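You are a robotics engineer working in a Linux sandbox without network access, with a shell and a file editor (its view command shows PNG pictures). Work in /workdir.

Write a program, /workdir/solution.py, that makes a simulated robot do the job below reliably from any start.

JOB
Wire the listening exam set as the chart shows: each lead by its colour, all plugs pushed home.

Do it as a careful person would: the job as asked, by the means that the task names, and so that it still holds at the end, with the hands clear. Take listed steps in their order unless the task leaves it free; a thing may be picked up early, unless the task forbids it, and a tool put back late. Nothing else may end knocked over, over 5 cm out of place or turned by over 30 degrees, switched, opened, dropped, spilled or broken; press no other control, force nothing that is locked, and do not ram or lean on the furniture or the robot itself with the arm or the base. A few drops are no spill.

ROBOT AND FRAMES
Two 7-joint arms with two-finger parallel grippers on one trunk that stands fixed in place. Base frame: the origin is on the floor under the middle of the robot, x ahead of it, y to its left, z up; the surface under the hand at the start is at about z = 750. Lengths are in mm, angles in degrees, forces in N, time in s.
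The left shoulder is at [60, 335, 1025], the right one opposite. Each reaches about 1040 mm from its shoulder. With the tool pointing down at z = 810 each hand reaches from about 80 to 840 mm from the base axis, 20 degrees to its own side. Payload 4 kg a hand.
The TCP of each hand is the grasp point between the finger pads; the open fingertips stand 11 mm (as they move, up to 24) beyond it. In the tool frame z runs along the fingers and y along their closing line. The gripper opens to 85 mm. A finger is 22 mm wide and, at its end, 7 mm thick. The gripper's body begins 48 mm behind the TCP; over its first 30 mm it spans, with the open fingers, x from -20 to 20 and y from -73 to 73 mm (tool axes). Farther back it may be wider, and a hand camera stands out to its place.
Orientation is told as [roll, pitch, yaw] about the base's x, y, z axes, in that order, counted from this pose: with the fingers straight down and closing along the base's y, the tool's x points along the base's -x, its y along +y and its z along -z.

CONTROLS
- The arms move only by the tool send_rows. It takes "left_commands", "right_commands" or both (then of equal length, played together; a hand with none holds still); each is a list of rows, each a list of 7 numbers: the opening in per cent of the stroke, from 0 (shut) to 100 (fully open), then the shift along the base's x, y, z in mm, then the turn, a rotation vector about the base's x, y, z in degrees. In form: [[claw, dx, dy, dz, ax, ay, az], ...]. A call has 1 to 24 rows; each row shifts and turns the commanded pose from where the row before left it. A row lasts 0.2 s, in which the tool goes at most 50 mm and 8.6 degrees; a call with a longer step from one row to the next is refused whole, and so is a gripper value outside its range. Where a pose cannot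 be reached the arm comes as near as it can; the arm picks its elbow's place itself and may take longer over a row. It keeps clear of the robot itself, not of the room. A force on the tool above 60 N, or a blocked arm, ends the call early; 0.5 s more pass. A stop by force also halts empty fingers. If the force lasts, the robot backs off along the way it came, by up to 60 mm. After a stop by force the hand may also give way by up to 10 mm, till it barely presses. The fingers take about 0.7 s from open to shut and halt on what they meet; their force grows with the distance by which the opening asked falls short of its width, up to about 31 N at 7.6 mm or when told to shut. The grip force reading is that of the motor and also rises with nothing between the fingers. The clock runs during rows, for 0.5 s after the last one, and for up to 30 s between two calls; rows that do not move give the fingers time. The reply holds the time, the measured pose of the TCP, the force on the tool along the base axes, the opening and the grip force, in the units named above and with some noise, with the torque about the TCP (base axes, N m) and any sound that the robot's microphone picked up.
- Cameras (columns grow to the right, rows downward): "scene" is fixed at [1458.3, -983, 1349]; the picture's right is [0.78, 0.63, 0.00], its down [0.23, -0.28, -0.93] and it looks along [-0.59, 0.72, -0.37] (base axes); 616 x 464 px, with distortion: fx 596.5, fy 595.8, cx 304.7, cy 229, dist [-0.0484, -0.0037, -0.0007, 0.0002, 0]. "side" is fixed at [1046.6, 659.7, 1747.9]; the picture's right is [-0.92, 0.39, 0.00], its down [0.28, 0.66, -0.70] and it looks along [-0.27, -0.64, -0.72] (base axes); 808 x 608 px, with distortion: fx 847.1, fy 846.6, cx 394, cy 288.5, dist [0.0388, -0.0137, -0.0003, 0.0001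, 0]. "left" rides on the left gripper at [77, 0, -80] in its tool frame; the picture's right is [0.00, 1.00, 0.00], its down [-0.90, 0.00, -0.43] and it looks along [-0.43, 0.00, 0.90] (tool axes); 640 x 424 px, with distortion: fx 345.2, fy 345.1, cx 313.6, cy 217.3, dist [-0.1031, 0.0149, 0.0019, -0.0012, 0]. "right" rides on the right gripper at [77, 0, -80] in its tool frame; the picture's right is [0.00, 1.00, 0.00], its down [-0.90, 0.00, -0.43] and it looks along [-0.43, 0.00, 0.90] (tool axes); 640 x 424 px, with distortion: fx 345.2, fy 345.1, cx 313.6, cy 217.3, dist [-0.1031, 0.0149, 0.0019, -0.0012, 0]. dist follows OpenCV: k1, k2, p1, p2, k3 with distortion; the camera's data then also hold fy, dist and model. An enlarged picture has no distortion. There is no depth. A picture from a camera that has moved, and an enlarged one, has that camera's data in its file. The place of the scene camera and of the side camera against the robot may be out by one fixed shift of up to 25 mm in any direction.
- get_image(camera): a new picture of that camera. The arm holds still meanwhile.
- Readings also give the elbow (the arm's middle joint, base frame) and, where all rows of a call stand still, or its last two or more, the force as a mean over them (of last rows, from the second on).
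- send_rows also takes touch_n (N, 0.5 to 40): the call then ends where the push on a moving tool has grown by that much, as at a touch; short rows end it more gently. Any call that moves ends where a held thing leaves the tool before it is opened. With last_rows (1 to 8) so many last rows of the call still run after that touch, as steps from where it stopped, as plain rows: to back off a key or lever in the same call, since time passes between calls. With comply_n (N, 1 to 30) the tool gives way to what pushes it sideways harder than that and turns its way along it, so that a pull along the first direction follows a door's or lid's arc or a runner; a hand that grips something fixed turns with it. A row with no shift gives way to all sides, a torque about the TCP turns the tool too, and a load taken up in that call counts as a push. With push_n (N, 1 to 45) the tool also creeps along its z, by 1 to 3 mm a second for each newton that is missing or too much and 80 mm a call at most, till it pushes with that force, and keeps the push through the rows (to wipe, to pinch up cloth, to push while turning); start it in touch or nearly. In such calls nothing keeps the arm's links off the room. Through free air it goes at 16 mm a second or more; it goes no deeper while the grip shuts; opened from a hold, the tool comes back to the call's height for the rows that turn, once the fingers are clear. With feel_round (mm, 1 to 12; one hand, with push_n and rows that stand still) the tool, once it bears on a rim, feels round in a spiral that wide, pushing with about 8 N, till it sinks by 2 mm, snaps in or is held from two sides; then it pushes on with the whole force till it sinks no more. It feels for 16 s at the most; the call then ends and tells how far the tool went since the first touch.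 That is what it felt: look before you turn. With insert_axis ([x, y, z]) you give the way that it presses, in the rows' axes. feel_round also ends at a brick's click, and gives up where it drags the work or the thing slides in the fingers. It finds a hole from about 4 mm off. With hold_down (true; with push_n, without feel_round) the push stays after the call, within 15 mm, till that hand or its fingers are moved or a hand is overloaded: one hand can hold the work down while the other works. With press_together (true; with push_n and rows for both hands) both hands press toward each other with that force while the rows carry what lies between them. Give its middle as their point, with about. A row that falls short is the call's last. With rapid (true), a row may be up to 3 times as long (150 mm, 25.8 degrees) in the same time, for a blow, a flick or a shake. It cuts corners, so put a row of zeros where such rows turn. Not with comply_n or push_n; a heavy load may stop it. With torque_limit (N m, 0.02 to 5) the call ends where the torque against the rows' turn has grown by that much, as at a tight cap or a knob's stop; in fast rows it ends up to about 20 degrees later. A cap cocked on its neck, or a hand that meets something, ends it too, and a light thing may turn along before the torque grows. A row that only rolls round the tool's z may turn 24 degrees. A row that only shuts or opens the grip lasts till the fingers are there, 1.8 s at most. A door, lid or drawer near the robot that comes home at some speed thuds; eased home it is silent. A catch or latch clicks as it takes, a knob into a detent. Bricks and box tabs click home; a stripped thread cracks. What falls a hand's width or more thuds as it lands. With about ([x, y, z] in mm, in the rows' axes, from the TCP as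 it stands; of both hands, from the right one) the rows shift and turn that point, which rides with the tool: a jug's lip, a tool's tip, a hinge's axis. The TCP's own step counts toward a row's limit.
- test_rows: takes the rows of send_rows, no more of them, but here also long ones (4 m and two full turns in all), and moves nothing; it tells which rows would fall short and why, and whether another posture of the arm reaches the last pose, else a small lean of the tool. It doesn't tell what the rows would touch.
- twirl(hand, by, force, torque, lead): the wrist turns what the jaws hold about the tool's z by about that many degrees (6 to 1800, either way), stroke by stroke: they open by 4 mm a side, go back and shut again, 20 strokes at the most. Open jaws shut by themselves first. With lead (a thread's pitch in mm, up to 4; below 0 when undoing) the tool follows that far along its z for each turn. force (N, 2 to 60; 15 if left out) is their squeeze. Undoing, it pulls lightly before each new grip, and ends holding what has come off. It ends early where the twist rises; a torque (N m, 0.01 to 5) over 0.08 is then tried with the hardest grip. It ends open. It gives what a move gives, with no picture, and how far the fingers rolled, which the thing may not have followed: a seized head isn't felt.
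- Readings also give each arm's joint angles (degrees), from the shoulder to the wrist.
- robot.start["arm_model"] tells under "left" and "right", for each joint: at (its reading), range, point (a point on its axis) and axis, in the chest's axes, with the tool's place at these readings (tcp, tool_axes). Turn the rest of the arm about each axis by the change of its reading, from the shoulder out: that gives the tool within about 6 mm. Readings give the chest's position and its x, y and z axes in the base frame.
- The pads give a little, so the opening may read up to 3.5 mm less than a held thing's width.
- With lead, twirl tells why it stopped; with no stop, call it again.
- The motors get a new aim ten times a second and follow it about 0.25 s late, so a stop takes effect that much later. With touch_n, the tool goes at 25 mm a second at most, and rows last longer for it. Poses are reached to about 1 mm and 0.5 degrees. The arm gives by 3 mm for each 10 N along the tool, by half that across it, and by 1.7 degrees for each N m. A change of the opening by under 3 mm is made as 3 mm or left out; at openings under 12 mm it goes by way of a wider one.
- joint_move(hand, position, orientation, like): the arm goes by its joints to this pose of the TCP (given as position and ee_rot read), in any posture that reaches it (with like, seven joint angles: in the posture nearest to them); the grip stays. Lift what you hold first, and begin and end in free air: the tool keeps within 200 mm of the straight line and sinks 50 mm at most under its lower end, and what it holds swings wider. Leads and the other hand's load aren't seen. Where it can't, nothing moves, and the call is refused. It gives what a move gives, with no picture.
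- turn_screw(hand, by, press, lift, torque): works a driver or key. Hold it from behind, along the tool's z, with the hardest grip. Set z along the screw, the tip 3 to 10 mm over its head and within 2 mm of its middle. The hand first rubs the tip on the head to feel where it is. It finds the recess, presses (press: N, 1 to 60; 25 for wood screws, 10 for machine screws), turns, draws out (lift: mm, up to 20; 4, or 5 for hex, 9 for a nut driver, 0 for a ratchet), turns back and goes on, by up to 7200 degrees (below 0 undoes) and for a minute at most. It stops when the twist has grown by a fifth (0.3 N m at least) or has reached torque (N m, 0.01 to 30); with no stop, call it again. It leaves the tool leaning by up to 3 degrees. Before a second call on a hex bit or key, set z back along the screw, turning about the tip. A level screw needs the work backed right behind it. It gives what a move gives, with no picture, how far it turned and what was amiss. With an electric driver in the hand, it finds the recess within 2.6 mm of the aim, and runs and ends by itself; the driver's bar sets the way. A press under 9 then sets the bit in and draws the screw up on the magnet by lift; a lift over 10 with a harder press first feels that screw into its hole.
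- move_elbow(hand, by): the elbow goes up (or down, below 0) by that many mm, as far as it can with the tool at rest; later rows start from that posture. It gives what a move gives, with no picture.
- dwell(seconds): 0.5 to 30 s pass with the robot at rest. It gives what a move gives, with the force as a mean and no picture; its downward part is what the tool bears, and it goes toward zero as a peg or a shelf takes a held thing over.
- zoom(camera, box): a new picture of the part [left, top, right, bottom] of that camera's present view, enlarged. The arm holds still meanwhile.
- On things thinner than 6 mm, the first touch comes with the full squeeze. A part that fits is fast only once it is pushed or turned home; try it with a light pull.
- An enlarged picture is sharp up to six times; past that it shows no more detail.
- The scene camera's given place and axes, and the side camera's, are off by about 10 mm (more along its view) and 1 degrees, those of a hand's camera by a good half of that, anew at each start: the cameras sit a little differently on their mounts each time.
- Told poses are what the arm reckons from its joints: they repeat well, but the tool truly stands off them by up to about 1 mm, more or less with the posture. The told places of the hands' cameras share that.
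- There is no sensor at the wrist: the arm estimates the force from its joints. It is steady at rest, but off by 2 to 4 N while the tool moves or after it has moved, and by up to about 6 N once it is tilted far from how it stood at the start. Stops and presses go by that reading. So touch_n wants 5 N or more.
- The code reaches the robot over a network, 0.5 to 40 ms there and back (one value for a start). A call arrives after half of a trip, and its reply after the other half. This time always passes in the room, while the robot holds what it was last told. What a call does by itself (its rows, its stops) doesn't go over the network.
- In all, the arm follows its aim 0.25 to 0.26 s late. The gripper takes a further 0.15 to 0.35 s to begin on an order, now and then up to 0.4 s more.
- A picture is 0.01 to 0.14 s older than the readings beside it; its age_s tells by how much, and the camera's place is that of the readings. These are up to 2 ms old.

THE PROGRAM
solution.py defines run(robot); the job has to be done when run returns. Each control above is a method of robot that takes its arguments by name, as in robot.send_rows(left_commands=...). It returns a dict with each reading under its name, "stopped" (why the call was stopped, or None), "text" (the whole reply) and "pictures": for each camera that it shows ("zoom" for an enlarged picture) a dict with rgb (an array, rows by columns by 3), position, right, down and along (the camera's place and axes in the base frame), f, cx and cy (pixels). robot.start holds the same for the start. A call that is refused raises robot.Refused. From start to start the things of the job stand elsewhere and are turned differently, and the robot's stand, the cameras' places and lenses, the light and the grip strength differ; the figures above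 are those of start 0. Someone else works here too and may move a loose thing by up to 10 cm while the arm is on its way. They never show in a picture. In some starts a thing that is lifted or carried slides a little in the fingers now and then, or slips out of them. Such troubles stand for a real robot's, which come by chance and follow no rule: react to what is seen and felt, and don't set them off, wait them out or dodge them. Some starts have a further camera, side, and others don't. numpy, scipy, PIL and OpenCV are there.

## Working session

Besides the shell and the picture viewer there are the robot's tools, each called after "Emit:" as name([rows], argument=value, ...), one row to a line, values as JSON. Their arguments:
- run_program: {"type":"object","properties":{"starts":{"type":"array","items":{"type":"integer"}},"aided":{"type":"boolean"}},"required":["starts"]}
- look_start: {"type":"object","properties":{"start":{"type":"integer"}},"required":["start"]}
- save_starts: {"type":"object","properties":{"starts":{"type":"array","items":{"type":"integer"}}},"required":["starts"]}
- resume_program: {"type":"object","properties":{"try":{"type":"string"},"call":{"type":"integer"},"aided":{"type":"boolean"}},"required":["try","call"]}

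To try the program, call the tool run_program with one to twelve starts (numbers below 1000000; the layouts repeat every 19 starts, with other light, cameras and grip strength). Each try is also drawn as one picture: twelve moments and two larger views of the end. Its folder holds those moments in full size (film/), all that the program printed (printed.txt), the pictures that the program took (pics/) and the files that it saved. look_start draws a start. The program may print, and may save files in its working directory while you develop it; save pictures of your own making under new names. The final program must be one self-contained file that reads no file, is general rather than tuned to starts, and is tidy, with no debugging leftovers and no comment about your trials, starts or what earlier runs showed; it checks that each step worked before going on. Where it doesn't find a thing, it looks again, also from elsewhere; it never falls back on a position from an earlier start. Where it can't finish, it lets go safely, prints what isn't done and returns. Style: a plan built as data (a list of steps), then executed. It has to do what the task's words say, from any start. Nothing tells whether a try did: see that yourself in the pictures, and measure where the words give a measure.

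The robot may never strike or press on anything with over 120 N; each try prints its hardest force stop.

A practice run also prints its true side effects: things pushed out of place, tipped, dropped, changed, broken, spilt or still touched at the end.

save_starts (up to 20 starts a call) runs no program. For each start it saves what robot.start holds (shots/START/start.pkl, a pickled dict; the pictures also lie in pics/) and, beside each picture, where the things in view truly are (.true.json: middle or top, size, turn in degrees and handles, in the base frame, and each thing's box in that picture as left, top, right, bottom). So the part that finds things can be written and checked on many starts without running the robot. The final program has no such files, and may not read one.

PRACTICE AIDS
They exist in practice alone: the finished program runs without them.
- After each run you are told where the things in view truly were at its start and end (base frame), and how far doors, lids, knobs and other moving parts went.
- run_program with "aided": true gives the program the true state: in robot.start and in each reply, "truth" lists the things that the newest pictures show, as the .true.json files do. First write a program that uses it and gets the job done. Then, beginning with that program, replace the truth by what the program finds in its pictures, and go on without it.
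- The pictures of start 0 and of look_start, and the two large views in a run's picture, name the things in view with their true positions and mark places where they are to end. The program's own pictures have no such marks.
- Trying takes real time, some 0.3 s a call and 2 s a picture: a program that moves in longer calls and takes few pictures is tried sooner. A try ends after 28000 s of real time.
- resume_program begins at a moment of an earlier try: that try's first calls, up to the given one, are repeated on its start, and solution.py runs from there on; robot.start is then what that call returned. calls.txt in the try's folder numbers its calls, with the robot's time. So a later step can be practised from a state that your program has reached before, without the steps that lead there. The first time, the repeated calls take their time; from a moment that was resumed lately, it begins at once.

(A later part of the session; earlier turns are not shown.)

```bash
cd /workdir; ls; wc -l src/*.py; cat src/a_base.py
```

```text
cal008.pkl
cal009.pkl
cam.py
e1.py
e10.py
e11.py
e12.py
e13.py
e14.py
e15.py
e16.py
e17.py
e18.py
e19.py
e2.py
e20.py
e21.py
e22.py
e3.py
e4.py
e5.py
e6.py
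e7.py
e8.py
e9.py
ed.py
held_39.pkl
held_43.pkl
held_45.pkl
held_49.pkl
lib0.py
lib1.py
mk.sh
mont.py
pics
plugged_39.pkl
plugged_43.pkl
q1.py
q2.py
replay.py
rp.py
runs
shots
showlog.py
solution.py
sp.py
src
src_v1
src_v2
src_v3
start0
t1.py
t2.py
t3.py
view
  222 src/a_base.py
  190 src/b_board.py
  176 src/c_plug.py
  655 src/d_job.py
   31 src/dev.py
   34 src/x_push.py
   21 src/x_survey.py
 1329 total
"""Wires the listening exam set as its chart shows.

The hand cameras are calibrated on the row of sockets. Each lead is then carried by its two
plugs, each plug is set into its socket by eye, and is pushed home from behind while the other
hand holds the board down. Lengths are in mm, angles in degrees, forces in N.
"""
from contextlib import suppress
from dataclasses import dataclass, field, replace

import cv2
import numpy as np
from scipy.optimize import least_squares
from scipy.spatial.transform import Rotation

# The chart: the colour of each lead and the two sockets that it joins.
CHART = {
    "grey": ("PLAYER OUT", "AMPLIFIER IN"),
    "red": ("AMPLIFIER 1", "DESK A"),
    "yellow": ("AMPLIFIER 2", "DESK B"),
    "green": ("AMPLIFIER 3", "DESK C"),
    "blue": ("AMPLIFIER 4", "DESK D"),
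    "white": ("AMPLIFIER 5", "DESK E"),
}
COLOUR_AT = {name: colour for colour, names in CHART.items() for name in names}

# The make of the set. Places along its board count from the board's middle.
SOCKETS = {
    "DESK A": -330, "DESK B": -250, "PLAYER OUT": -125, "AMPLIFIER IN": -60,
    "AMPLIFIER 1": -28, "AMPLIFIER 2": 4, "AMPLIFIER 3": 36, "AMPLIFIER 4": 68,
    "AMPLIFIER 5": 100, "DESK C": 170, "DESK D": 250, "DESK E": 330,
}
BOX_TOPS = [(-340, -320), (-260, -240), (-175, -120), (-62, 102), (160, 180), (240, 260), (320, 340)]
GYRATION = 210.0
TABLE = 750.0
SOCKET_HEIGHT = TABLE + 41
BOX_HEIGHT = TABLE + 66
LYING_HEIGHT = TABLE + 11
PIN, BARREL, BOOT = 30.0, 30.0, 10.0
LOOP_LENGTH = 310.0                      # of a plugged cable, seen from above
PIN_RADIUS, BARREL_RADIUS = 3.0, 7.05

# The robot.
HANDS = ("left", "right")
OTHER = {"left": "right", "right": "left"}
SIDE = {"left": 1, "right": -1}
SHOULDER = {"left": np.array([60.0, 335, 1025]), "right": np.array([60.0, -335, 1025])}
WRIST_TO_TCP, WRIST_REACH, FINGERTIP = 309.5, 729.0, 24.0
CAMERA_ON_TOOL = np.array([77.0, 0, -80])
ELBOW_UP = [10, 40, 0, 65, 0, 75, -10]
LEANS = np.arange(-35, 35.5, 0.5)
UP = np.array([0.0, 0, 1])


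class Trouble(Exception):
    """A step did not work out."""


def heading(yaw):
    return np.array([np.cos(np.radians(yaw)), np.sin(np.radians(yaw)), 0.0])


def bearing(vector):
    return np.degrees(np.arctan2(vector[1], vector[0]))


def wrap(angle):
    return (angle + 180) % 360 - 180


def unit(vectors):
    return vectors / np.linalg.norm(vectors, axis=-1, keepdims=True)


def length(vector):
    return float(np.linalg.norm(vector))


# ---------------------------------------------------------------------------------- the arms

@dataclass
class Pose:
    """A pose of the TCP: turned by yaw about the upright, then leant by a rotation vector."""
    at: np.ndarray
    yaw: float
    lean: np.ndarray = field(default_factory=lambda: np.zeros(3))

    @property
    def turn(self):
        return Rotation.from_rotvec(self.lean, degrees=True) * Rotation.from_euler("z", self.yaw, degrees=True)

    @property
    def axes(self):
        return self.turn.as_matrix() * [-1, 1, -1]

    def shifted(self, shift):
        return replace(self, at=self.at + shift)

    def backed(self, distance):
        return self.shifted(-distance * self.axes[:, 2])

    def turn_to(self, other):
        return (other.turn * self.turn.inv()).as_rotvec(degrees=True)

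    def toward(self, other, share):
        return Pose(self.at + (other.at - self.at) * share, self.yaw + (other.yaw - self.yaw) * share,
                    self.lean + (other.lean - self.lean) * share)


def pose_over(hand, point, yaw, depth=0.0, pitch=0.0, rolls=LEANS, nods=LEANS[::2]):
    """The pose with the point that deep beyond the TCP: so pitched, then rolled and nodded just enough to be in reach."""
    roll, nod = (grid.reshape(-1, 1) for grid in np.meshgrid(rolls, nods))
    leans = (Rotation.from_rotvec(roll * heading(yaw), degrees=True)
             * Rotation.from_rotvec((pitch + nod) * heading(yaw + 90), degrees=True))
    wrists = point + (depth + WRIST_TO_TCP) * leans.apply(UP)
    in_reach = np.linalg.norm(wrists - SHOULDER[hand], axis=1) <= WRIST_REACH
    if not in_reach.any():
        raise Trouble(f"the {hand} hand cannot reach {np.round(point)}")
    least = np.argmin(np.where(in_reach, (abs(roll) + 1.5 * abs(nod)).ravel(), np.inf))
    return Pose(np.array(point, float), yaw, leans[least].as_rotvec(degrees=True)).backed(depth)


def lean_needed(hand, point, yaw):
    try:
        return length(pose_over(hand, point, yaw, FINGERTIP).lean)
    except Trouble:
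        return np.inf


class Arms:
    """Moves both arms and keeps their latest readings."""

    def __init__(self, robot):
        self.robot = robot
        self.readings = robot.start
        self.claw = {hand: 100 for hand in HANDS}
        self.yaw = {hand: 0.0 for hand in HANDS}
        self.camera_error = {hand: np.zeros(6) for hand in HANDS}
        self.snaps = 0
        self.settled = False

    def note(self, reply):
        self.readings, self.settled = reply, False
        self.snaps += "snap" in reply["text"]

    def pose(self, hand):
        turn = Rotation.from_euler("xyz", self.readings[f"{hand}_ee_rot"], degrees=True)
        lean = Rotation.align_vectors([turn.apply(UP)], [UP])[0]
        yaw = (lean.inv() * turn).as_rotvec(degrees=True)[2]
        return Pose(np.array(self.readings[f"{hand}_position"], float),
                    self.yaw[hand] + wrap(yaw - self.yaw[hand]), lean.as_rotvec(degrees=True))

    def force(self, hand):
        return np.array(self.readings[f"{hand}_force"], float)

    def width(self, hand):
        return self.readings[f"{hand}_gripper_width"]

    def send(self, rows, **options):
        commands = {f"{hand}_commands": [[float(x) for x in (self.claw[hand], *row)] for row in rows[hand]]
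                    for hand in rows}
        self.note(self.robot.send_rows(**commands, **options))

    def nudge(self, hand, shift, rows=1, **options):
        self.send({hand: [[*(np.asarray(shift) / rows), 0, 0, 0]] * rows}, **options)

    def grip(self, **claws):
        self.claw.update(claws)
        self.send({hand: [[0] * 6] for hand in claws})
        self.settle()

    def travel(self, goals, step):
        starts = {hand: self.pose(hand) for hand in goals}
        count = int(np.ceil(max(
            max(length(goals[hand].at - start.at) / step, 0.5,
                (abs(goals[hand].yaw - start.yaw) + length(goals[hand].lean - start.lean)) / 8)
            for hand, start in starts.items())))
        ways = {hand: [starts[hand].toward(goals[hand], i / count) for i in range(count + 1)] for hand in goals}
        for first in range(0, count, 24):
            legs = {hand: way[first:first + 25] for hand, way in ways.items()}
            self.send({hand: [[*(b.at - a.at), *a.turn_to(b)] for a, b in zip(leg, leg[1:])] for hand, leg in legs.items()})
            self.yaw.update({hand: (leg[0].yaw + leg[-1].yaw) / 2 for hand, leg in legs.items()})
            self.yaw.update({hand: self.pose(hand).yaw for hand in goals})
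            stopped = self.readings["stopped"]
            if stopped and "left the tool" in stopped:
                return
            if stopped:
                raise Trouble(f"a move was stopped: {stopped}")

    def miss(self, hand, goal):
        pose = self.pose(hand)
        return max(length(pose.at - goal.at), length(pose.turn_to(goal)))

    def move(self, step=40, within=3.0, **goals):
        """Moves straight to the goals and checks that the hands got there."""
        for _ in range(3 if goals else 0):
            self.travel(goals, step)
            if all(self.miss(hand, goal) <= within for hand, goal in goals.items()):
                return
            if any(length(self.force(hand)) > 14 for hand in goals):
                raise Trouble("a hand ran into something")
        if any(self.miss(hand, goal) > within + 3 for hand, goal in goals.items()):
            raise Trouble("a hand fell short of its goal")

    def unwind(self, hand, goal):
        """Goes by the joints to a pose in free air, ending with the elbow up and the wrist in mid range."""
        orientation = goal.turn.as_euler("xyz", degrees=True)
        self.note(self.robot.joint_move(hand=hand, position=goal.at.tolist(),
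                                        orientation=orientation.tolist(), like=ELBOW_UP))
        self.yaw[hand] = goal.yaw

    def settle(self):
        if not self.settled:
            self.note(self.robot.dwell(seconds=0.5))
            self.settled = True

    def look(self, hand, box=None):
        self.settle()
        reply = self.robot.zoom(camera=hand, box=box) if box else self.robot.get_image(camera=hand)
        pose = self.pose(hand)
        picture = {**reply["pictures"]["zoom" if box else hand], "position": pose.at + pose.axes @ CAMERA_ON_TOOL}
        return View(hand, picture, self.camera_error)
```

```bash
cd /workdir; cat src/d_job.py
```

```text
# -------------------------------------------------------------------------------------- the job

GRIP_POINT, GRIP_DEPTH = -21.0, 19.0     # on the plug from its barrel's front; beyond the TCP
STAND_OFF, SEATED = 10.0, 16.5           # the pin's tip before the socket; inside it
GUIDED = 11.5                            # a pin that is less deep in sags, and would jam under a push
CLAW_WIDE, CLAW_PART, CLAW_PLUG, CLAW_BOOT = 100, 48, 25, 11
TRAVEL_HEIGHT = BOX_HEIGHT + 45
BRACE_DISTANCE, HANDS_APART = 79.0, 200.0
LEVEL = 2.0                              # a plug that slopes less counts as level
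EASY_LEAN = 14.5                         # with more lean the fingertips get only a shallow hold on a lying plug
HOVER_BOX, HELD_BOX = [150, 150, 490, 375], [150, 199, 490, 424]
# Views for the calibration: place along the board, out from it and above it, and turn of the hand.
SURVEY = [(230, 100, 75, 0), (130, 70, 60, -45), (200, 75, 100, -80), (250, 60, 60, 45),
          (150, 70, 100, 75), (110, 60, 110, 0)]
# Views in search of plugs: place along the board and out from it, and turn of the hand.
SEARCH = [(230, 150, -90), (110, 150, 0), (350, 120, -90), (110, 70, 0), (270, 70, 0),
          (110, 220, 0), (300, 220, -90), (450, 130, -90)]
# Where the pin is tried, aside of and above the aim, after it has met the box.
RETRIES = [(0, 0), (0, 0), (0, 2.5), (0, -2.5), (2.5, 0), (-2.5, 0)]
# The ways, aside and up, in which a plug that sticks is rocked.
ROCKING = [(0, 1), (0, -1), (1, 0), (-1, 0)]
# The pushes that are tried, one for each rock, to seat a plug and to get it home.
SEATING_PUSHES, HOME_PUSHES = np.linspace(9, 13, 8), np.minimum(np.arange(18, 40, 0.7), 28)


def working_hand(name):
    return "left" if SOCKETS[name] > SOCKETS["AMPLIFIER 5"] else "right"


class Job:
    """What is known of the set, and the steps that wire it."""

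    def __init__(self, robot):
        self.arms = Arms(robot)
        self.board = None
        self.lying = {colour: [] for colour in CHART}
        self.held = {}
        self.bound_for = {}
        self.tried, self.seated, self.home = set(), set(), set()

    # Getting about

    def facing(self, hand, along, out, up, turn=0.0):
        return pose_over(hand, self.board.point(along, out, up), self.board.yaw + 180 + turn)

    def raised(self, hand, pose):
        if pose.at[2] >= TRAVEL_HEIGHT - 15:
            return pose
        return pose_over(hand, np.append(pose.at[:2], TRAVEL_HEIGHT), pose.yaw)

    def rise(self, *hands):
        arms = self.arms
        low = [hand for hand in hands if arms.pose(hand).at[2] < TRAVEL_HEIGHT - 20]
        if low:
            arms.move(within=10, **{hand: arms.pose(hand).backed(25) for hand in low})
            arms.move(within=10, **{hand: self.raised(hand, arms.pose(hand)) for hand in low})

    def hop(self, claw=CLAW_PLUG, **goals):
        """Takes empty hands up, over everything on the table, and down to the goals."""
        self.rise(*goals)
        self.arms.claw.update({hand: claw for hand in goals})
        self.arms.move(within=5, **{hand: self.raised(hand, goal) for hand, goal in goals.items()})
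        if any(self.raised(hand, goal) is not goal for hand, goal in goals.items()):
            self.arms.move(step=20, **goals)

    def aside(self, hand, *points):
        """A pose where this hand leaves the other one room to work at these points."""
        along = max(SIDE[hand] * self.board.along_of(point) for point in points) + 290
        return self.facing(hand, SIDE[hand] * max(along, 200), 40, 110)

    # Finding things

    def unfold(self):
        arms = self.arms
        arms.move(within=30, **{hand: arms.pose(hand).shifted((TABLE + 360 - arms.pose(hand).at[2]) * UP)
                                for hand in HANDS})
        for hand in ("right", "left"):
            arms.unwind(hand, Pose(np.array([600, SIDE[hand] * 300, TABLE + 310]), 180))

    def find_board(self):
        views = []
        for ahead, aside, height in ((720, 200, 170), (660, 300, 200), (760, 130, 150), (600, 200, 250)):
            self.hop(CLAW_WIDE, **{hand: pose_over(hand, np.array([ahead, SIDE[hand] * aside, TABLE + height]), 180)
                                   for hand in HANDS})
            views += [self.arms.look(hand) for hand in HANDS]
            board = search_board(views)
            if board:
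                self.board = board
                return views
        raise Trouble("the row of sockets was not found")

    def calibrate_cameras(self):
        views = self.find_board()
        for along, out, up, turn in SURVEY:
            self.arms.move(**{hand: self.facing(hand, SIDE[hand] * along, out, up, SIDE[hand] * turn) for hand in HANDS})
            views += [self.arms.look(hand) for hand in HANDS]
        boards = [calibrate([view for view in views if view.hand == hand], self.board) for hand in HANDS]
        self.board = Board(np.mean([board.middle for board in boards], 0), np.mean([board.yaw for board in boards]))
        dbg("board", self.board.middle, self.board.yaw, boards[0].middle - boards[1].middle, self.arms.camera_error)

    def check_board(self, names):
        """Looks whether the board has shifted, from before these free sockets."""
        places = [SOCKETS[name] for name in names]
        middle, half = np.mean(places), max(np.ptp(places), HANDS_APART) / 2
        for play, out in ((8, 18), (15, 40), (15, 18)):
            self.hop(**{hand: self.facing(hand, middle + SIDE[hand] * half, out, 70) for hand in HANDS})
            views = [self.arms.look(hand) for hand in HANDS]
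            board, seen = track_board(views, self.board, set(SOCKETS) - self.seated, play)
            dbg("track", board.middle, round(board.yaw, 2), len(seen), set(names) - seen)
            if seen >= set(names):
                self.board = board
                return
            if out > 20 and len(self.seated) < 7:
                self.find_board()
        raise Trouble("the sockets are not where they were")

    def loose_plugs(self, view, colour, height=LYING_HEIGHT):
        """The plugs of that tint in a picture, but for those in sockets and those known to be of other leads."""
        def is_loose(plug):
            raised = view.at_height(plug.middle, SOCKET_HEIGHT)
            return (self.board.out_of(plug.middle) > 12
                    and all(length(raised - self.board.point(SOCKETS[name], 18)) > 16 for name in self.seated)
                    and all(length(plug.middle - other.middle) > 10
                            for lead in CHART if lead != colour for other in self.lying[lead]))

        return [plug for plug in spot_plugs(view, colour, height) if is_loose(plug)]

    def search_plugs(self, wanted):
        """Looks over the table till it has seen as many loose plugs of each colour as are wanted."""
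        self.lying.update({colour: [] for colour in wanted})
        for along, out, turn in SEARCH:
            if all(len(self.lying[colour]) == wanted[colour] for colour in wanted):
                break
            self.hop(CLAW_WIDE, **{hand: self.facing(hand, SIDE[hand] * along + 15, out, 105, SIDE[hand] * turn)
                                   for hand in HANDS})
            views = [self.arms.look(hand) for hand in HANDS]
            for colour in [colour for colour in wanted if len(self.lying[colour]) < wanted[colour]]:
                found = [plug for view in views for plug in self.loose_plugs(view, colour)
                         if colour in TINTS or white_or_grey(view, plug) == colour]
                self.lying[colour] = distinct(self.lying[colour] + found, 30)[:wanted[colour]]
        dbg("found", {c: [(*np.round(p.front).astype(int).tolist(), round(p.yaw), round(p.score, 2)) for p in self.lying[c]] for c in wanted})

    def find_leads(self):
        counts = {colour: len(set(names) - self.seated) for colour, names in CHART.items()}
        self.search_plugs({colour: count for colour, count in counts.items() if count})

    def lying_in_order(self, colour):
        return sorted(self.lying[colour], key=lambda plug: self.board.along_of(plug.front))

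    def recall_lead(self, colour):
        """Looks for a lead's loose plugs, unless their places are known."""
        count = len(set(CHART[colour]) - self.seated)
        if len(self.lying[colour]) < count:
            self.search_plugs({colour: count})

    # Taking plugs

    def grasp_pose(self, hand, plug):
        """The fingers either side of a lying plug, as deep as the surface under it lets them."""
        point = plug.point(GRIP_POINT)
        outward = bearing(point - SHOULDER[hand])
        yaw = outward + np.clip((plug.yaw - outward) % 360, 5, 355)
        pose = pose_over(hand, point, yaw, FINGERTIP, -plug.rise * (abs(plug.rise) > LEVEL))
        room = BARREL_RADIUS - abs(pose.axes[2, :2]) @ [11, 13]
        return pose.backed(-np.clip(room, 1.5, FINGERTIP - GRIP_DEPTH))

    def grasp_lean(self, hand, plug):
        return lean_needed(hand, plug.point(GRIP_POINT), plug.yaw)

    def holds(self, hand):
        return 12 < self.arms.width(hand) < 15.5

    def hover(self, colour, plugs):
        """Brings each hand over its plug, and returns the plugs as they are seen from there."""
        arms, plugs, unsure = self.arms, dict(plugs), list(plugs)
        for _ in range(4):
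            arms.move(step=20, **{hand: self.grasp_pose(hand, plugs[hand]).backed(28) for hand in unsure})
            for hand in list(unsure):
                view, guess = arms.look(hand, HOVER_BOX), plugs[hand]
                plug = fit_plug(view, guess, along=4, across=3)
                if not looks_right(view, plug, colour):
                    near = [plug for plug in self.loose_plugs(arms.look(hand), colour, guess.middle[2])
                            if length(plug.middle - guess.middle) < 60]
                    if not near:
                        raise Trouble(f"a {colour} plug is not where it was")
                    plug = near[0]
                elif length(plug.middle - guess.middle) < 8:
                    unsure.remove(hand)
                dbg(" hover", hand, plug.front - guess.front, plug.front[2], plug.rise, round(plug.score, 2), round(length(arms.pose(hand).lean)))
                plugs[hand] = plug
            if not unsure:
                return plugs
        raise Trouble(f"a {colour} plug does not lie still")

    def pick(self, colour, plugs):
        """Grips a lying plug with each hand named; what lies too near for a finger is first parted from it."""
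        arms = self.arms
        self.lying[colour] = []
        self.hop(**{hand: self.grasp_pose(hand, plug).backed(28) for hand, plug in plugs.items()})
        for _ in range(4):
            plugs = self.hover(colour, plugs)
            goals = {hand: self.grasp_pose(hand, plug) for hand, plug in plugs.items()}
            arms.travel(goals, 7)
            arms.settle()
            blocked = [hand for hand in plugs if arms.pose(hand).at[2] - goals[hand].at[2] > 2.2]
            dbg(" down", *[(hand, arms.pose(hand).at - goals[hand].at, arms.force(hand)[2]) for hand in plugs])
            if not blocked:
                break
            arms.grip(**{hand: CLAW_PART for hand in blocked})
            arms.move(step=10, within=5, **{hand: arms.pose(hand).backed(20) for hand in plugs})
            arms.claw.update({hand: CLAW_PLUG for hand in blocked})
        else:
            raise Trouble(f"there is no room for the fingers beside a {colour} plug")
        arms.grip(**{hand: 0 for hand in plugs})
        for hand, plug in plugs.items():
            pose = arms.pose(hand)
            self.held[hand] = Plug((plug.front - pose.at) @ pose.axes * [1, 0, 1], unit(plug.axis @ pose.axes * [1, 0, 1]))
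        if not all(self.holds(hand) for hand in plugs):
            self.let_go(*plugs)
            raise Trouble(f"a {colour} plug is not well in the fingers")

    def held_plug(self, hand, pose=None):
        pose, plug = pose or self.arms.pose(hand), self.held[hand]
        return Plug(pose.at + pose.axes @ plug.front, pose.axes @ plug.axis)

    def holding_pose(self, hand, tip, yaw):
        """The pose that holds the plug level, with its tip at that point."""
        held = self.held[hand]
        pose = pose_over(hand, tip - (PIN - held.front[0]) * heading(yaw), yaw, held.front[2],
                         -held.rise * (abs(held.rise) > LEVEL), nods=[0])
        return pose.shifted(tip - self.held_plug(hand, pose).point(PIN))

    def see_held(self, hand, view):
        """Measures how the plug sits in the fingers. It counts as slid only if that fits the picture clearly better."""
        pose, guess = self.arms.pose(hand), self.held_plug(hand)
        pivot, up = guess.point(GRIP_POINT), -pose.axes[:, 2]
        plug = fit_plug(view, guess, 0.7, 0.5, 0.6, 0, 1, up)
        axes = [unit(guess.axis + slope * up) for slope in (0, -0.25, -0.6, 0.25)]
        slid = max((fit_plug(view, Plug(pivot - GRIP_POINT * axis, axis), 3, 0.5, 2.5, 0, 5, up) for axis in axes),
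                   key=lambda plug: plug.score)
        dbg(" held", hand, self.held[hand].front, self.held[hand].rise, "narrow", (plug.front - guess.front) @ pose.axes, plug.rise - guess.rise, round(plug.score, 2), "wide", (slid.front - guess.front) @ pose.axes, slid.rise - guess.rise, str(round(slid.score - plug.score, 3)))
        if slid.score > plug.score + 0.03:
            plug = slid
        self.held[hand] = Plug((plug.front - pose.at) @ pose.axes, plug.axis @ pose.axes)

    def let_go(self, *hands):
        self.arms.grip(**{hand: CLAW_PLUG for hand in hands})
        for hand in hands:
            self.held.pop(hand, None)

    def still_holding(self):
        """The hands that have not lost their plug."""
        lost = [hand for hand in self.held if not self.holds(hand)]
        if lost:
            print("a plug has slipped out of the fingers")
            self.let_go(*lost)
        return list(self.held)

    # Making room

    def overlap(self, colour, points, margin):
        """How far these points lie inside the loop that a lead makes once it is plugged in."""
        places = [SOCKETS[name] for name in CHART[colour]]
        bulge = 0.47 * np.sqrt(LOOP_LENGTH ** 2 - np.ptp(places) ** 2)
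        along = (self.board.along_of(points) - np.mean(places)) / (np.ptp(places) / 2 + margin)
        reach = BARREL + BOOT + margin + bulge * np.sqrt(np.clip(1 - along ** 2, 0, 1))
        return max(((reach - self.board.out_of(points)) * (abs(along) < 1)).max(), 0)

    def in_loop(self, colour, plug):
        return self.overlap(colour, np.array([plug.point(ahead) for ahead in (-40, -20, 0, 15)]), 22) > 0

    def clear_lead(self, colour, earlier, inward):
        """Shifts a lying lead lengthwise, and perhaps inward, out of the earlier leads' loops and into easy reach."""
        def cost(shift):
            right, left = (plug.shifted(shift) for plug in plugs.values())
            if any(self.in_loop(other, plug) for other in earlier for plug in (right, left)):
< truncated lines 278-360 >
...)) > 2.5:
            self.board = board.shoved(SOCKETS[name], board.out_of(socket))
        return socket

    def seat(self, hand, name):
        """Sets the held plug about half way into its socket and lets go of it."""
        arms, along = self.arms, SOCKETS[name]
        self.tried.add(name)
        for aside, above in RETRIES:
            arms.move(step=20, **{hand: self.waiting_pose(hand, along)})
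            # From here the pin is seen against the plain foot of the box, clear of the lettering.
            arms.move(step=12, **{hand: self.aim_pose(hand, self.board.point(along, 38, 15))})
            view = arms.look(hand, HELD_BOX)
            if hand not in self.still_holding():
                return
            self.see_held(hand, view)
            arms.move(step=12, **{hand: self.aim_pose(hand, self.see_socket(view, name, 11) + STAND_OFF * self.board.out)})
            socket = self.see_socket(arms.look(hand, HELD_BOX), name, 6)
            if hand not in self.still_holding():
                return
            if self.slide_in(hand, socket + aside * self.board.side + above * UP):
                self.let_go(hand)
                self.seated.add(name)
                self.see_plugged(hand, name)
                return
        raise Trouble(f"the plug would not enter {name}")

    def feed(self, hand, start, travel, limits):
        """Pushes toward the boxes in short steps, giving way sideways and rocking where the plug sticks.

        It ends at a snap, after that travel or when the limits of the push are used up, and returns how far it went.
        """
        arms, board, limits = self.arms, self.board, list(limits)
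        idle, snaps = arms.force(hand), arms.snaps
        trace = []  # dev
        for _ in range(len(limits) + 25):
            pose, force = arms.pose(hand), arms.force(hand) - idle
            gone, push = pose.at - start.at, force @ board.out
            trace.append(f"{-gone @ board.out:.0f}:{push:.0f}" + (f"({force @ board.side:.0f},{force[2]:.0f})" if max(abs(force @ board.side), abs(force[2])) > 3.5 else ""))  # dev
            if arms.snaps > snaps or -gone @ board.out >= travel or not limits:
                break
            steer, ahead = 0.25 * force - 0.7 * (gone - np.clip(gone, -0.4, 0.4)), np.clip((limits[0] - push) / 1.5, -1, 2)
            if push > limits[0] - 2:
                aside, up = ROCKING[-len(limits) % len(ROCKING)]
                steer += 1.5 * (aside * board.side + up * UP)
                limits.pop(0)
            arms.send({hand: [[*(steer - (steer @ board.out + ahead) * board.out), *0.7 * pose.turn_to(start)]]})
            if arms.readings["stopped"]:
                raise Trouble(f"a push was stopped: {arms.readings['stopped']}")
        dbg(" feed", arms.snaps - snaps, arms.width(hand), arms.force(OTHER[hand]), *trace)
        return -gone @ board.out

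    def slide_in(self, hand, socket):
        """Feeds the pin into the socket, and backs out if it does not get far enough."""
        start = self.aim_pose(hand, socket + 5 * self.board.out)
        self.arms.move(step=5, within=1.0, **{hand: start})
        if self.feed(hand, start, 5 + SEATED, SEATING_PUSHES) >= 4 + SEATED:
            return True
        self.draw_back(hand)
        return False

    def draw_back(self, hand):
        """Takes the held plug straight out from the boxes."""
        distance = 25 - self.board.out_of(self.held_plug(hand).point(PIN))
        if distance > 5:
            self.arms.nudge(hand, distance * self.board.out, rows=8)

    def plug_in(self, colour):
        """Sets whatever is still loose of this lead into its sockets."""
        for _ in range(2):
            self.look_into([name for name in CHART[colour] if name in self.tried - self.seated])
            names = sorted(set(CHART[colour]) - self.seated, key=SOCKETS.get)
            if not names:
                return
            self.check_board(names)
            self.recall_lead(colour)
            if not self.lying[colour]:
                raise Trouble(f"no loose {colour} plug was found")
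            shares = self.share_out(self.lying_in_order(colour), names)
            for hand, (plug, name) in shares.items():
                self.bound_for[hand] = name
                if OTHER[hand] not in shares:
                    self.hop(**{OTHER[hand]: self.aside(OTHER[hand], plug.front, self.board.socket(name))})
            self.pick(colour, {hand: plug for hand, (plug, name) in shares.items()})
            self.carry()
            for hand in self.still_holding():
                if len(shares) == 2 and OTHER[hand] not in self.held:
                    along = SIDE[hand] * max(SIDE[hand] * SOCKETS[shares[hand][1]] - HANDS_APART, -400)
                    self.hop(**{OTHER[hand]: self.facing(OTHER[hand], along, 40, 75)})
                self.seat(hand, shares[hand][1])
        if not self.seated >= set(CHART[colour]):
            raise Trouble("a plug is still loose")

    # Pushing home

    def viewing_pose(self, hand, name, up):
        return pose_over(hand, self.board.point(SOCKETS[name], 45, up), self.board.yaw + 180, GRIP_DEPTH, nods=[0])

    def see_plugged(self, hand, name):
        """The plug in this socket as the hand's camera shows it, or None; notes whether the socket is taken."""
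        board = self.board
        view = self.arms.look(hand, HOVER_BOX if self.arms.pose(hand).at[2] > SOCKET_HEIGHT + 30 else HELD_BOX)
        plugs = [fit_plug(view, Plug(board.point(SOCKETS[name], gap), unit(sag * UP - board.out), max(gap - 5, 0)), 4, 2, 1.5, 3, 3)
                 for gap, sag in ((0, 0), (PIN - SEATED, 0), (22, 0.12))]
        plug = max((plug for plug in plugs if looks_right(view, plug, COLOUR_AT[name])),
                   key=lambda plug: plug.score - 0.01 * abs(board.out_of(plug.front) - plug.bare - 3), default=None)
        if plug: dbg(" plugged", name, plug.front - self.board.socket(name), wrap(plug.yaw - 180), plug.rise, round(plug.score, 2))  # dev
        else: dbg(" plugged", name, "not seen")  # dev
        if plug:
            self.seated.add(name)
        elif sight_socket(view, board, name, 6) is not None:
            self.seated.discard(name)
            self.home.discard(name)
        return plug

    def reseat(self, hand, name, plug):
        """Draws out a plug that is not far enough in to be pushed, and sets it in afresh."""
        self.pick(COLOUR_AT[name], {hand: plug})
        self.bound_for[hand] = name
        self.seated.discard(name)
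        self.draw_back(hand)
        self.seat(hand, name)

    def brace_pose(self, hand, along):
        """The fingertips on the nearest box top beside that place, with the hand leaning away from it."""
        places = [np.clip(along + SIDE[hand] * BRACE_DISTANCE, *top) for top in BOX_TOPS]
        for place in places[::SIDE[hand]]:
            if (place - along) * SIDE[hand] >= BRACE_DISTANCE:
                with suppress(Trouble):
                    return pose_over(hand, self.board.point(place, -16, BOX_HEIGHT - SOCKET_HEIGHT), self.board.yaw + 180,
                                     FINGERTIP, rolls=SIDE[hand] * np.arange(15, 33.0), nods=[0])
        raise Trouble(f"the {hand} hand cannot hold the board down")

    def push_home(self, name):
        """Pushes a seated plug home by the shoulder of its barrel while the other hand holds the board down."""
        if name in self.home or name not in self.seated:
            return
        arms, board, along = self.arms, self.board, SOCKETS[name]
        hand = working_hand(name)
        helper = OTHER[hand]
        brace = self.brace_pose(helper, along)
        standby = brace.shifted(SIDE[helper] * 80 * board.side + 35 * UP)
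        for up in (25, 25, 40):
            self.hop(**{helper: standby, hand: self.viewing_pose(hand, name, up)})
            plug = self.see_plugged(hand, name)
            if plug and board.out_of(plug.front) < PIN - GUIDED:
                break
            if plug:
                self.reseat(hand, name, plug)
            if name not in self.seated:
                return
        else:
            raise Trouble(f"no plug is well seated in {name}")
        self.get_behind(hand, plug)
        self.hold_down(helper, brace)
        snaps = arms.snaps
        self.feed(hand, arms.pose(hand), 30, HOME_PUSHES)
        arms.nudge(hand, (max(arms.force(hand) @ board.out, 0) / 1.5 + 3) * board.out, rows=3)
        arms.nudge(helper, 25 * UP, rows=2)
        arms.claw[hand] = CLAW_PLUG
        arms.move(within=8, **{helper: standby, hand: arms.pose(hand)})
        if arms.snaps == snaps:
            raise Trouble(f"the plug in {name} did not snap home")
        self.home.add(name)
        plug = self.see_plugged(hand, name)
        if plug and board.out_of(plug.front) < -3:
            self.board = board.shoved(along, board.out_of(plug.front))

    def get_behind(self, hand, plug):
        """Narrows the fingers round a seated plug's boot, so that they will bear on the back of its barrel."""
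        arms, board = self.arms, self.board
        for behind in (15, 20):
            point = np.append(plug.point(-BARREL - behind)[:2], board.middle[2])
            arms.move(step=10, **{hand: pose_over(hand, point, board.yaw + 180, 12, nods=[0])})
            arms.grip(**{hand: CLAW_BOOT})
            if arms.width(hand) < 11.5:
                return
            arms.grip(**{hand: CLAW_PLUG})
        raise Trouble("the fingers did not get behind the plug")

    def hold_down(self, hand, brace):
        arms, board = self.arms, self.board
        arms.claw[hand] = 0
        arms.move(step=25, **{hand: brace.shifted(14 * UP)})
        arms.nudge(hand, -12 * UP, rows=2)
        arms.nudge(hand, np.zeros(3), rows=4, push_n=40, hold_down=True,
                   insert_axis=(0.3 * board.out + 0.2 * SIDE[hand] * board.side - UP).tolist())

    def look_into(self, names):
        """Looks at these sockets from close by, and notes which are taken and which plugs have not stayed home."""
        for name in names:
            hand = working_hand(name)
            self.hop(**{hand: self.viewing_pose(hand, name, 40), OTHER[hand]: self.aside(OTHER[hand], self.board.socket(name))})
            plug = self.see_plugged(hand, name)
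            if plug and self.board.out_of(plug.front) > 6:
                self.home.discard(name)

    def inspect(self):
        self.look_into([name for name in SOCKETS if name in self.tried])

    # Coming clear

    def put_down(self, hand):
        """Lays the held plug on a clear spot, as near to its socket as this hand reaches with ease."""
        arms, board, other = self.arms, self.board, OTHER[hand]
        here, socket = self.held_plug(hand), board.socket(self.bound_for.get(hand, "AMPLIFIER 3"))

        def cost(plug):
            crowded = (sum(self.in_loop(colour, plug) for colour in CHART if self.seated >= set(CHART[colour]))
                       + sum(length(plug.middle - lying.middle) < 60 for plugs in self.lying.values() for lying in plugs)
                       + 5 * (other in self.held and SIDE[hand] * board.along_of(plug.middle) < SIDE[hand] * board.along_of(arms.pose(other).at) + HANDS_APART))
            return length(plug.middle - socket) + 150 * crowded + 40 * max(self.grasp_lean(hand, plug) - 10, 0)

        if here.middle[2] > LYING_HEIGHT + 15:
            self.draw_back(hand)
            place = min((Plug(board.point(along, out, LYING_HEIGHT - SOCKET_HEIGHT), -board.out)
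                         for along in range(-360, 361, 30) for out in (95, 125, 155)), key=cost)
            if other not in self.held:
                self.hop(**{other: self.aside(other, here.middle, place.middle)})
            over = pose_over(hand, place.point(GRIP_POINT) + (4 + 0.7 * abs(self.held[hand].rise)) * UP, board.yaw + 180, GRIP_DEPTH)
            self.rise(hand)
            arms.move(step=20, within=5, **{hand: self.raised(hand, over)})
            arms.move(step=10, within=8, **{hand: over})
        self.let_go(hand)

    def come_clear(self):
        """Frees both hands and lifts them off the work."""
        for hand in self.still_holding():
            try:
                self.put_down(hand)
            except Trouble:
                self.let_go(hand)
        self.rise(*HANDS)

    def withdraw(self):
        self.hop(**{hand: self.facing(hand, SIDE[hand] * 250, 60, 150) for hand in HANDS})


@dataclass
class Step:
    title: str
    action: object
    arguments: tuple = ()
    tries: int = 2


def wiring_plan(job):
    """The steps for the leads that are not home. The nearest come first, so that none is drawn from under another."""
    def distance(colour):
        return np.mean([job.board.out_of(plug.front) for plug in job.lying[colour]] or [np.inf])

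    done = [colour for colour in CHART if job.home >= set(CHART[colour])]
    order = done + sorted(set(CHART) - set(done), key=lambda colour: (distance(colour), colour))
    plan = []
    for index, colour in list(enumerate(order))[len(done):]:
        plan += [Step(f"bring the {colour} lead into reach", job.bring_into_reach, (colour, order[:index]))]
        plan += [Step(f"move the {later} lead out of the way", job.make_room, (colour, later, order[:order.index(later)]))
                 for later in order[index + 1:]]
        plan += [Step(f"plug in the {colour} lead", job.plug_in, (colour,), 4)]
        plan += [Step(f"push home at {name}", job.push_home, (name,), 3) for name in CHART[colour]]
    return plan + [Step("inspect the plugs", job.inspect)]


def execute(job, plan):
    """Carries out the steps, coming clear and trying again where one fails; tells whether all worked."""
    def attempt(title, action, *arguments):
        try:
            action(*arguments)
            return True
        except Exception as trouble:
            print(f"{title}: {trouble}")
            if not isinstance(trouble, Trouble): dbg(_tb.format_exc()[-700:])  # dev
            return False

    worked = True
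    for step in plan:
        for _ in range(step.tries):
            if not step.title.startswith(("move", "bring")): dbg("==", step.title, job.arms.readings["clock"])  # dev
            if attempt(step.title, step.action, *step.arguments):
                break
            attempt("come clear", job.come_clear)
        else:
            worked = False
    return worked


def run(robot):
    job = Job(robot)
    if execute(job, [Step("unfold the arms", job.unfold), Step("find the board", job.calibrate_cameras)]):
        for _ in range(3):
            if len(job.home) < len(SOCKETS):
                execute(job, [Step("find the leads", job.find_leads)])
                execute(job, wiring_plan(job))
        execute(job, [Step("withdraw", job.withdraw)])
    missing = [f"the {COLOUR_AT[name]} plug is not home in {name}" for name in SOCKETS if name not in job.home]
    print("Not done: " + "; ".join(missing) if missing else "All twelve plugs are home.")
```

```bash
cd /workdir; sed -n 272,365p src/d_job.py; cat src/dev.py; cat mk.sh; cat ed.py
```

```text
    def clear_lead(self, colour, earlier, inward):
        """Shifts a lying lead lengthwise, and perhaps inward, out of the earlier leads' loops and into easy reach."""
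        def cost(shift):
            right, left = (plug.shifted(shift) for plug in plugs.values())
            if any(self.in_loop(other, plug) for other in earlier for plug in (right, left)):
                return np.inf
            covered = sum(self.overlap(other, np.linspace(right.front, left.front, 30), 15) for other in earlier)
            lean = max(self.grasp_lean("right", right), self.grasp_lean("left", left))
            return length(shift) + 8 * covered + 20 * max(lean - 11, 0)

        plugs = dict(zip(("right", "left"), self.lying_in_order(colour)))
        if self.suit_both_hands(list(plugs.values())):
            lengthwise = unit((plugs["left"].front - plugs["right"].front) * [1, 1, 0])
            shift = min((along * lengthwise - out * self.board.out
                         for along in sorted(range(-180, 181, 10), key=abs) for out in inward), key=cost)
            dbg("shift", colour, shift, cost(shift))
            if shift.any():
                self.shift_lead(colour, plugs, shift)

    def bring_into_reach(self, colour, earlier):
        self.recall_lead(colour)
        if any(self.grasp_lean(hand, plug) > EASY_LEAN for hand, plug in zip(("right", "left"), self.lying_in_order(colour))):
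            self.clear_lead(colour, earlier, (0, 25, 50))

    def make_room(self, colour, later, earlier):
        self.recall_lead(later)
        if any(self.in_loop(colour, plug) for plug in self.lying[later]):
            self.clear_lead(later, earlier, (0,))

    def shift_lead(self, colour, plugs, shift):
        arms = self.arms
        self.pick(colour, plugs)
        plugs = {hand: self.held_plug(hand) for hand in plugs}
        level = {hand: Plug(np.append(plug.middle[:2], LYING_HEIGHT) + BARREL / 2 * heading(plug.yaw), heading(plug.yaw))
                 for hand, plug in plugs.items()}
        for move in (9 * UP, 9 * UP + shift, 1.5 * UP + shift):
            arms.move(step=15, **{hand: self.holding_pose(hand, level[hand].point(PIN - 2) + move, arms.pose(hand).yaw)
                                  for hand in self.still_holding()})
        if len(self.still_holding()) == 2:
            self.lying[colour] = [plug.shifted(shift) for plug in level.values()]
        self.let_go(*plugs)

    # Plugging in

    def suit_both_hands(self, plugs):
        return (len(plugs) == 2 and self.board.along_of(plugs[1].middle) - self.board.along_of(plugs[0].middle) > 260
                and max(self.grasp_lean(hand, plug) for hand, plug in zip(("right", "left"), plugs)) < 26)

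    def share_out(self, plugs, names):
        """Which hand takes which plug to which socket."""
        if self.suit_both_hands(plugs):
            return dict(zip(("right", "left"), zip(plugs, names)))

        def effort(choice):
            hand, plug, name = choice
            at_socket = lean_needed(hand, self.board.point(SOCKETS[name], 80), self.board.yaw + 180)
            return max(self.grasp_lean(hand, plug) - 10, 0) * 3 + min(at_socket, 40) + 0.001 * length(plug.front - SHOULDER[hand])

        hand, plug, name = min(((hand, plug, name) for hand in HANDS for plug, name in zip(plugs, names)), key=effort)
        return {hand: (plug, name)}

    def aim_pose(self, hand, tip):
        return self.holding_pose(hand, tip, self.board.yaw + 180)

    def waiting_pose(self, hand, along):
        return self.aim_pose(hand, self.board.point(along, 26, 34))

    def carry(self):
        """Turns the held plugs toward the boxes high enough for the cable to clear the other leads."""
        arms, board = self.arms, self.board
        places = {hand: SOCKETS[self.bound_for[hand]] for hand in self.held}
        if len(places) == 2:
            places["left"] = max(places["left"], places["right"] + HANDS_APART)
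        middle = np.mean([arms.pose(hand).at for hand in self.held], 0)
        arms.move(step=10, **{hand: arms.pose(hand).backed(15) for hand in self.held})
        lifted = {hand: np.append((0.95 * arms.pose(hand).at + 0.05 * middle)[:2], TABLE + 150) for hand in self.held}
        for pose_of in (lambda hand: pose_over(hand, lifted[hand], arms.pose(hand).yaw),
                        lambda hand: self.facing(hand, places[hand], 105, 115),
                        lambda hand: self.waiting_pose(hand, places[hand])):
            if self.still_holding():
                arms.move(step=20, within=5, **{hand: pose_of(hand) for hand in self.held})

    def see_socket(self, view, name, play):
        """Where the picture shows a socket, or else where it should be. A board that has been shoved is noted."""
        board, sighted = self.board, sight_socket(view, self.board, name, play)
        socket = board.socket(name) if sighted is None else view.at_height(sighted, board.middle[2])
        dbg(" socket", name, sighted is not None, socket - board.socket(name))
        if abs(board.out_of(socket)) > 2.5:
            self.board = board.shoved(SOCKETS[name], board.out_of(socket))
        return socket

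    def seat(self, hand, name):
        """Sets the held plug about half way into its socket and lets go of it."""

import pickle as _pickle, time as _time, traceback as _tb, builtins as _b
_OUT = []
def print(*a):
    _OUT.append(f"[{len(_REC.log)}] " + " ".join(str(x) for x in a))
    if not _OUT[-1].split("] ", 1)[1].startswith((" ", "==", "board", "found", "track", "shift")): _b.print(_OUT[-1][:600])
def dbg(*a):
    print(*[np.round(x, 1) if isinstance(x, (float, np.ndarray)) else x for x in a])
class _Rec:
    def __init__(s, robot):
        s._r = robot; s.start = robot.start; s.Refused = robot.Refused; s.log = [('start', {}, s._pack(robot.start))]
    def _pack(s, r):
        r = dict(r)
        if r.get('pictures'):
            r['pictures'] = {k: {**p, 'rgb': cv2.imencode('.png', np.asarray(p['rgb']))[1]} for k, p in r['pictures'].items()}
        return r
    def __getattr__(s, name):
        def call(**k):
            try: r = getattr(s._r, name)(**k)
            except s.Refused as e:
                s.log.append((name, k, {'refused': str(e)})); raise
            s.log.append((name, k, s._pack(r))); return r
        return call
_run = run
def run(robot):
    global _REC
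    _REC = rec = _Rec(robot); np.set_printoptions(precision=1, suppress=True, linewidth=200)
    try: _run(rec)
    except Exception: print(_tb.format_exc()[-600:])
    finally:
        _pickle.dump(rec.log, open('log.pkl', 'wb')); open('dbg.txt', 'w').write("\n".join(_OUT))
cd /workdir/src && cat a_base.py b_board.py c_plug.py d_job.py dev.py > ../solution.py && cd .. && python -c "import solution" && wc -l solution.py
def sub(path, old, new):
    s=open(path).read(); assert s.count(old)==1,(path,old,s.count(old)); open(path,'w').write(s.replace(old,new))
def between(path, a, b, new):
    s=open(path).read(); i=s.index(a); j=s.index(b,i) if b else len(s); open(path,'w').write(s[:i]+new+s[j:])
A,B,C,D='src/a_base.py','src/b_board.py','src/c_plug.py','src/d_job.py'
```

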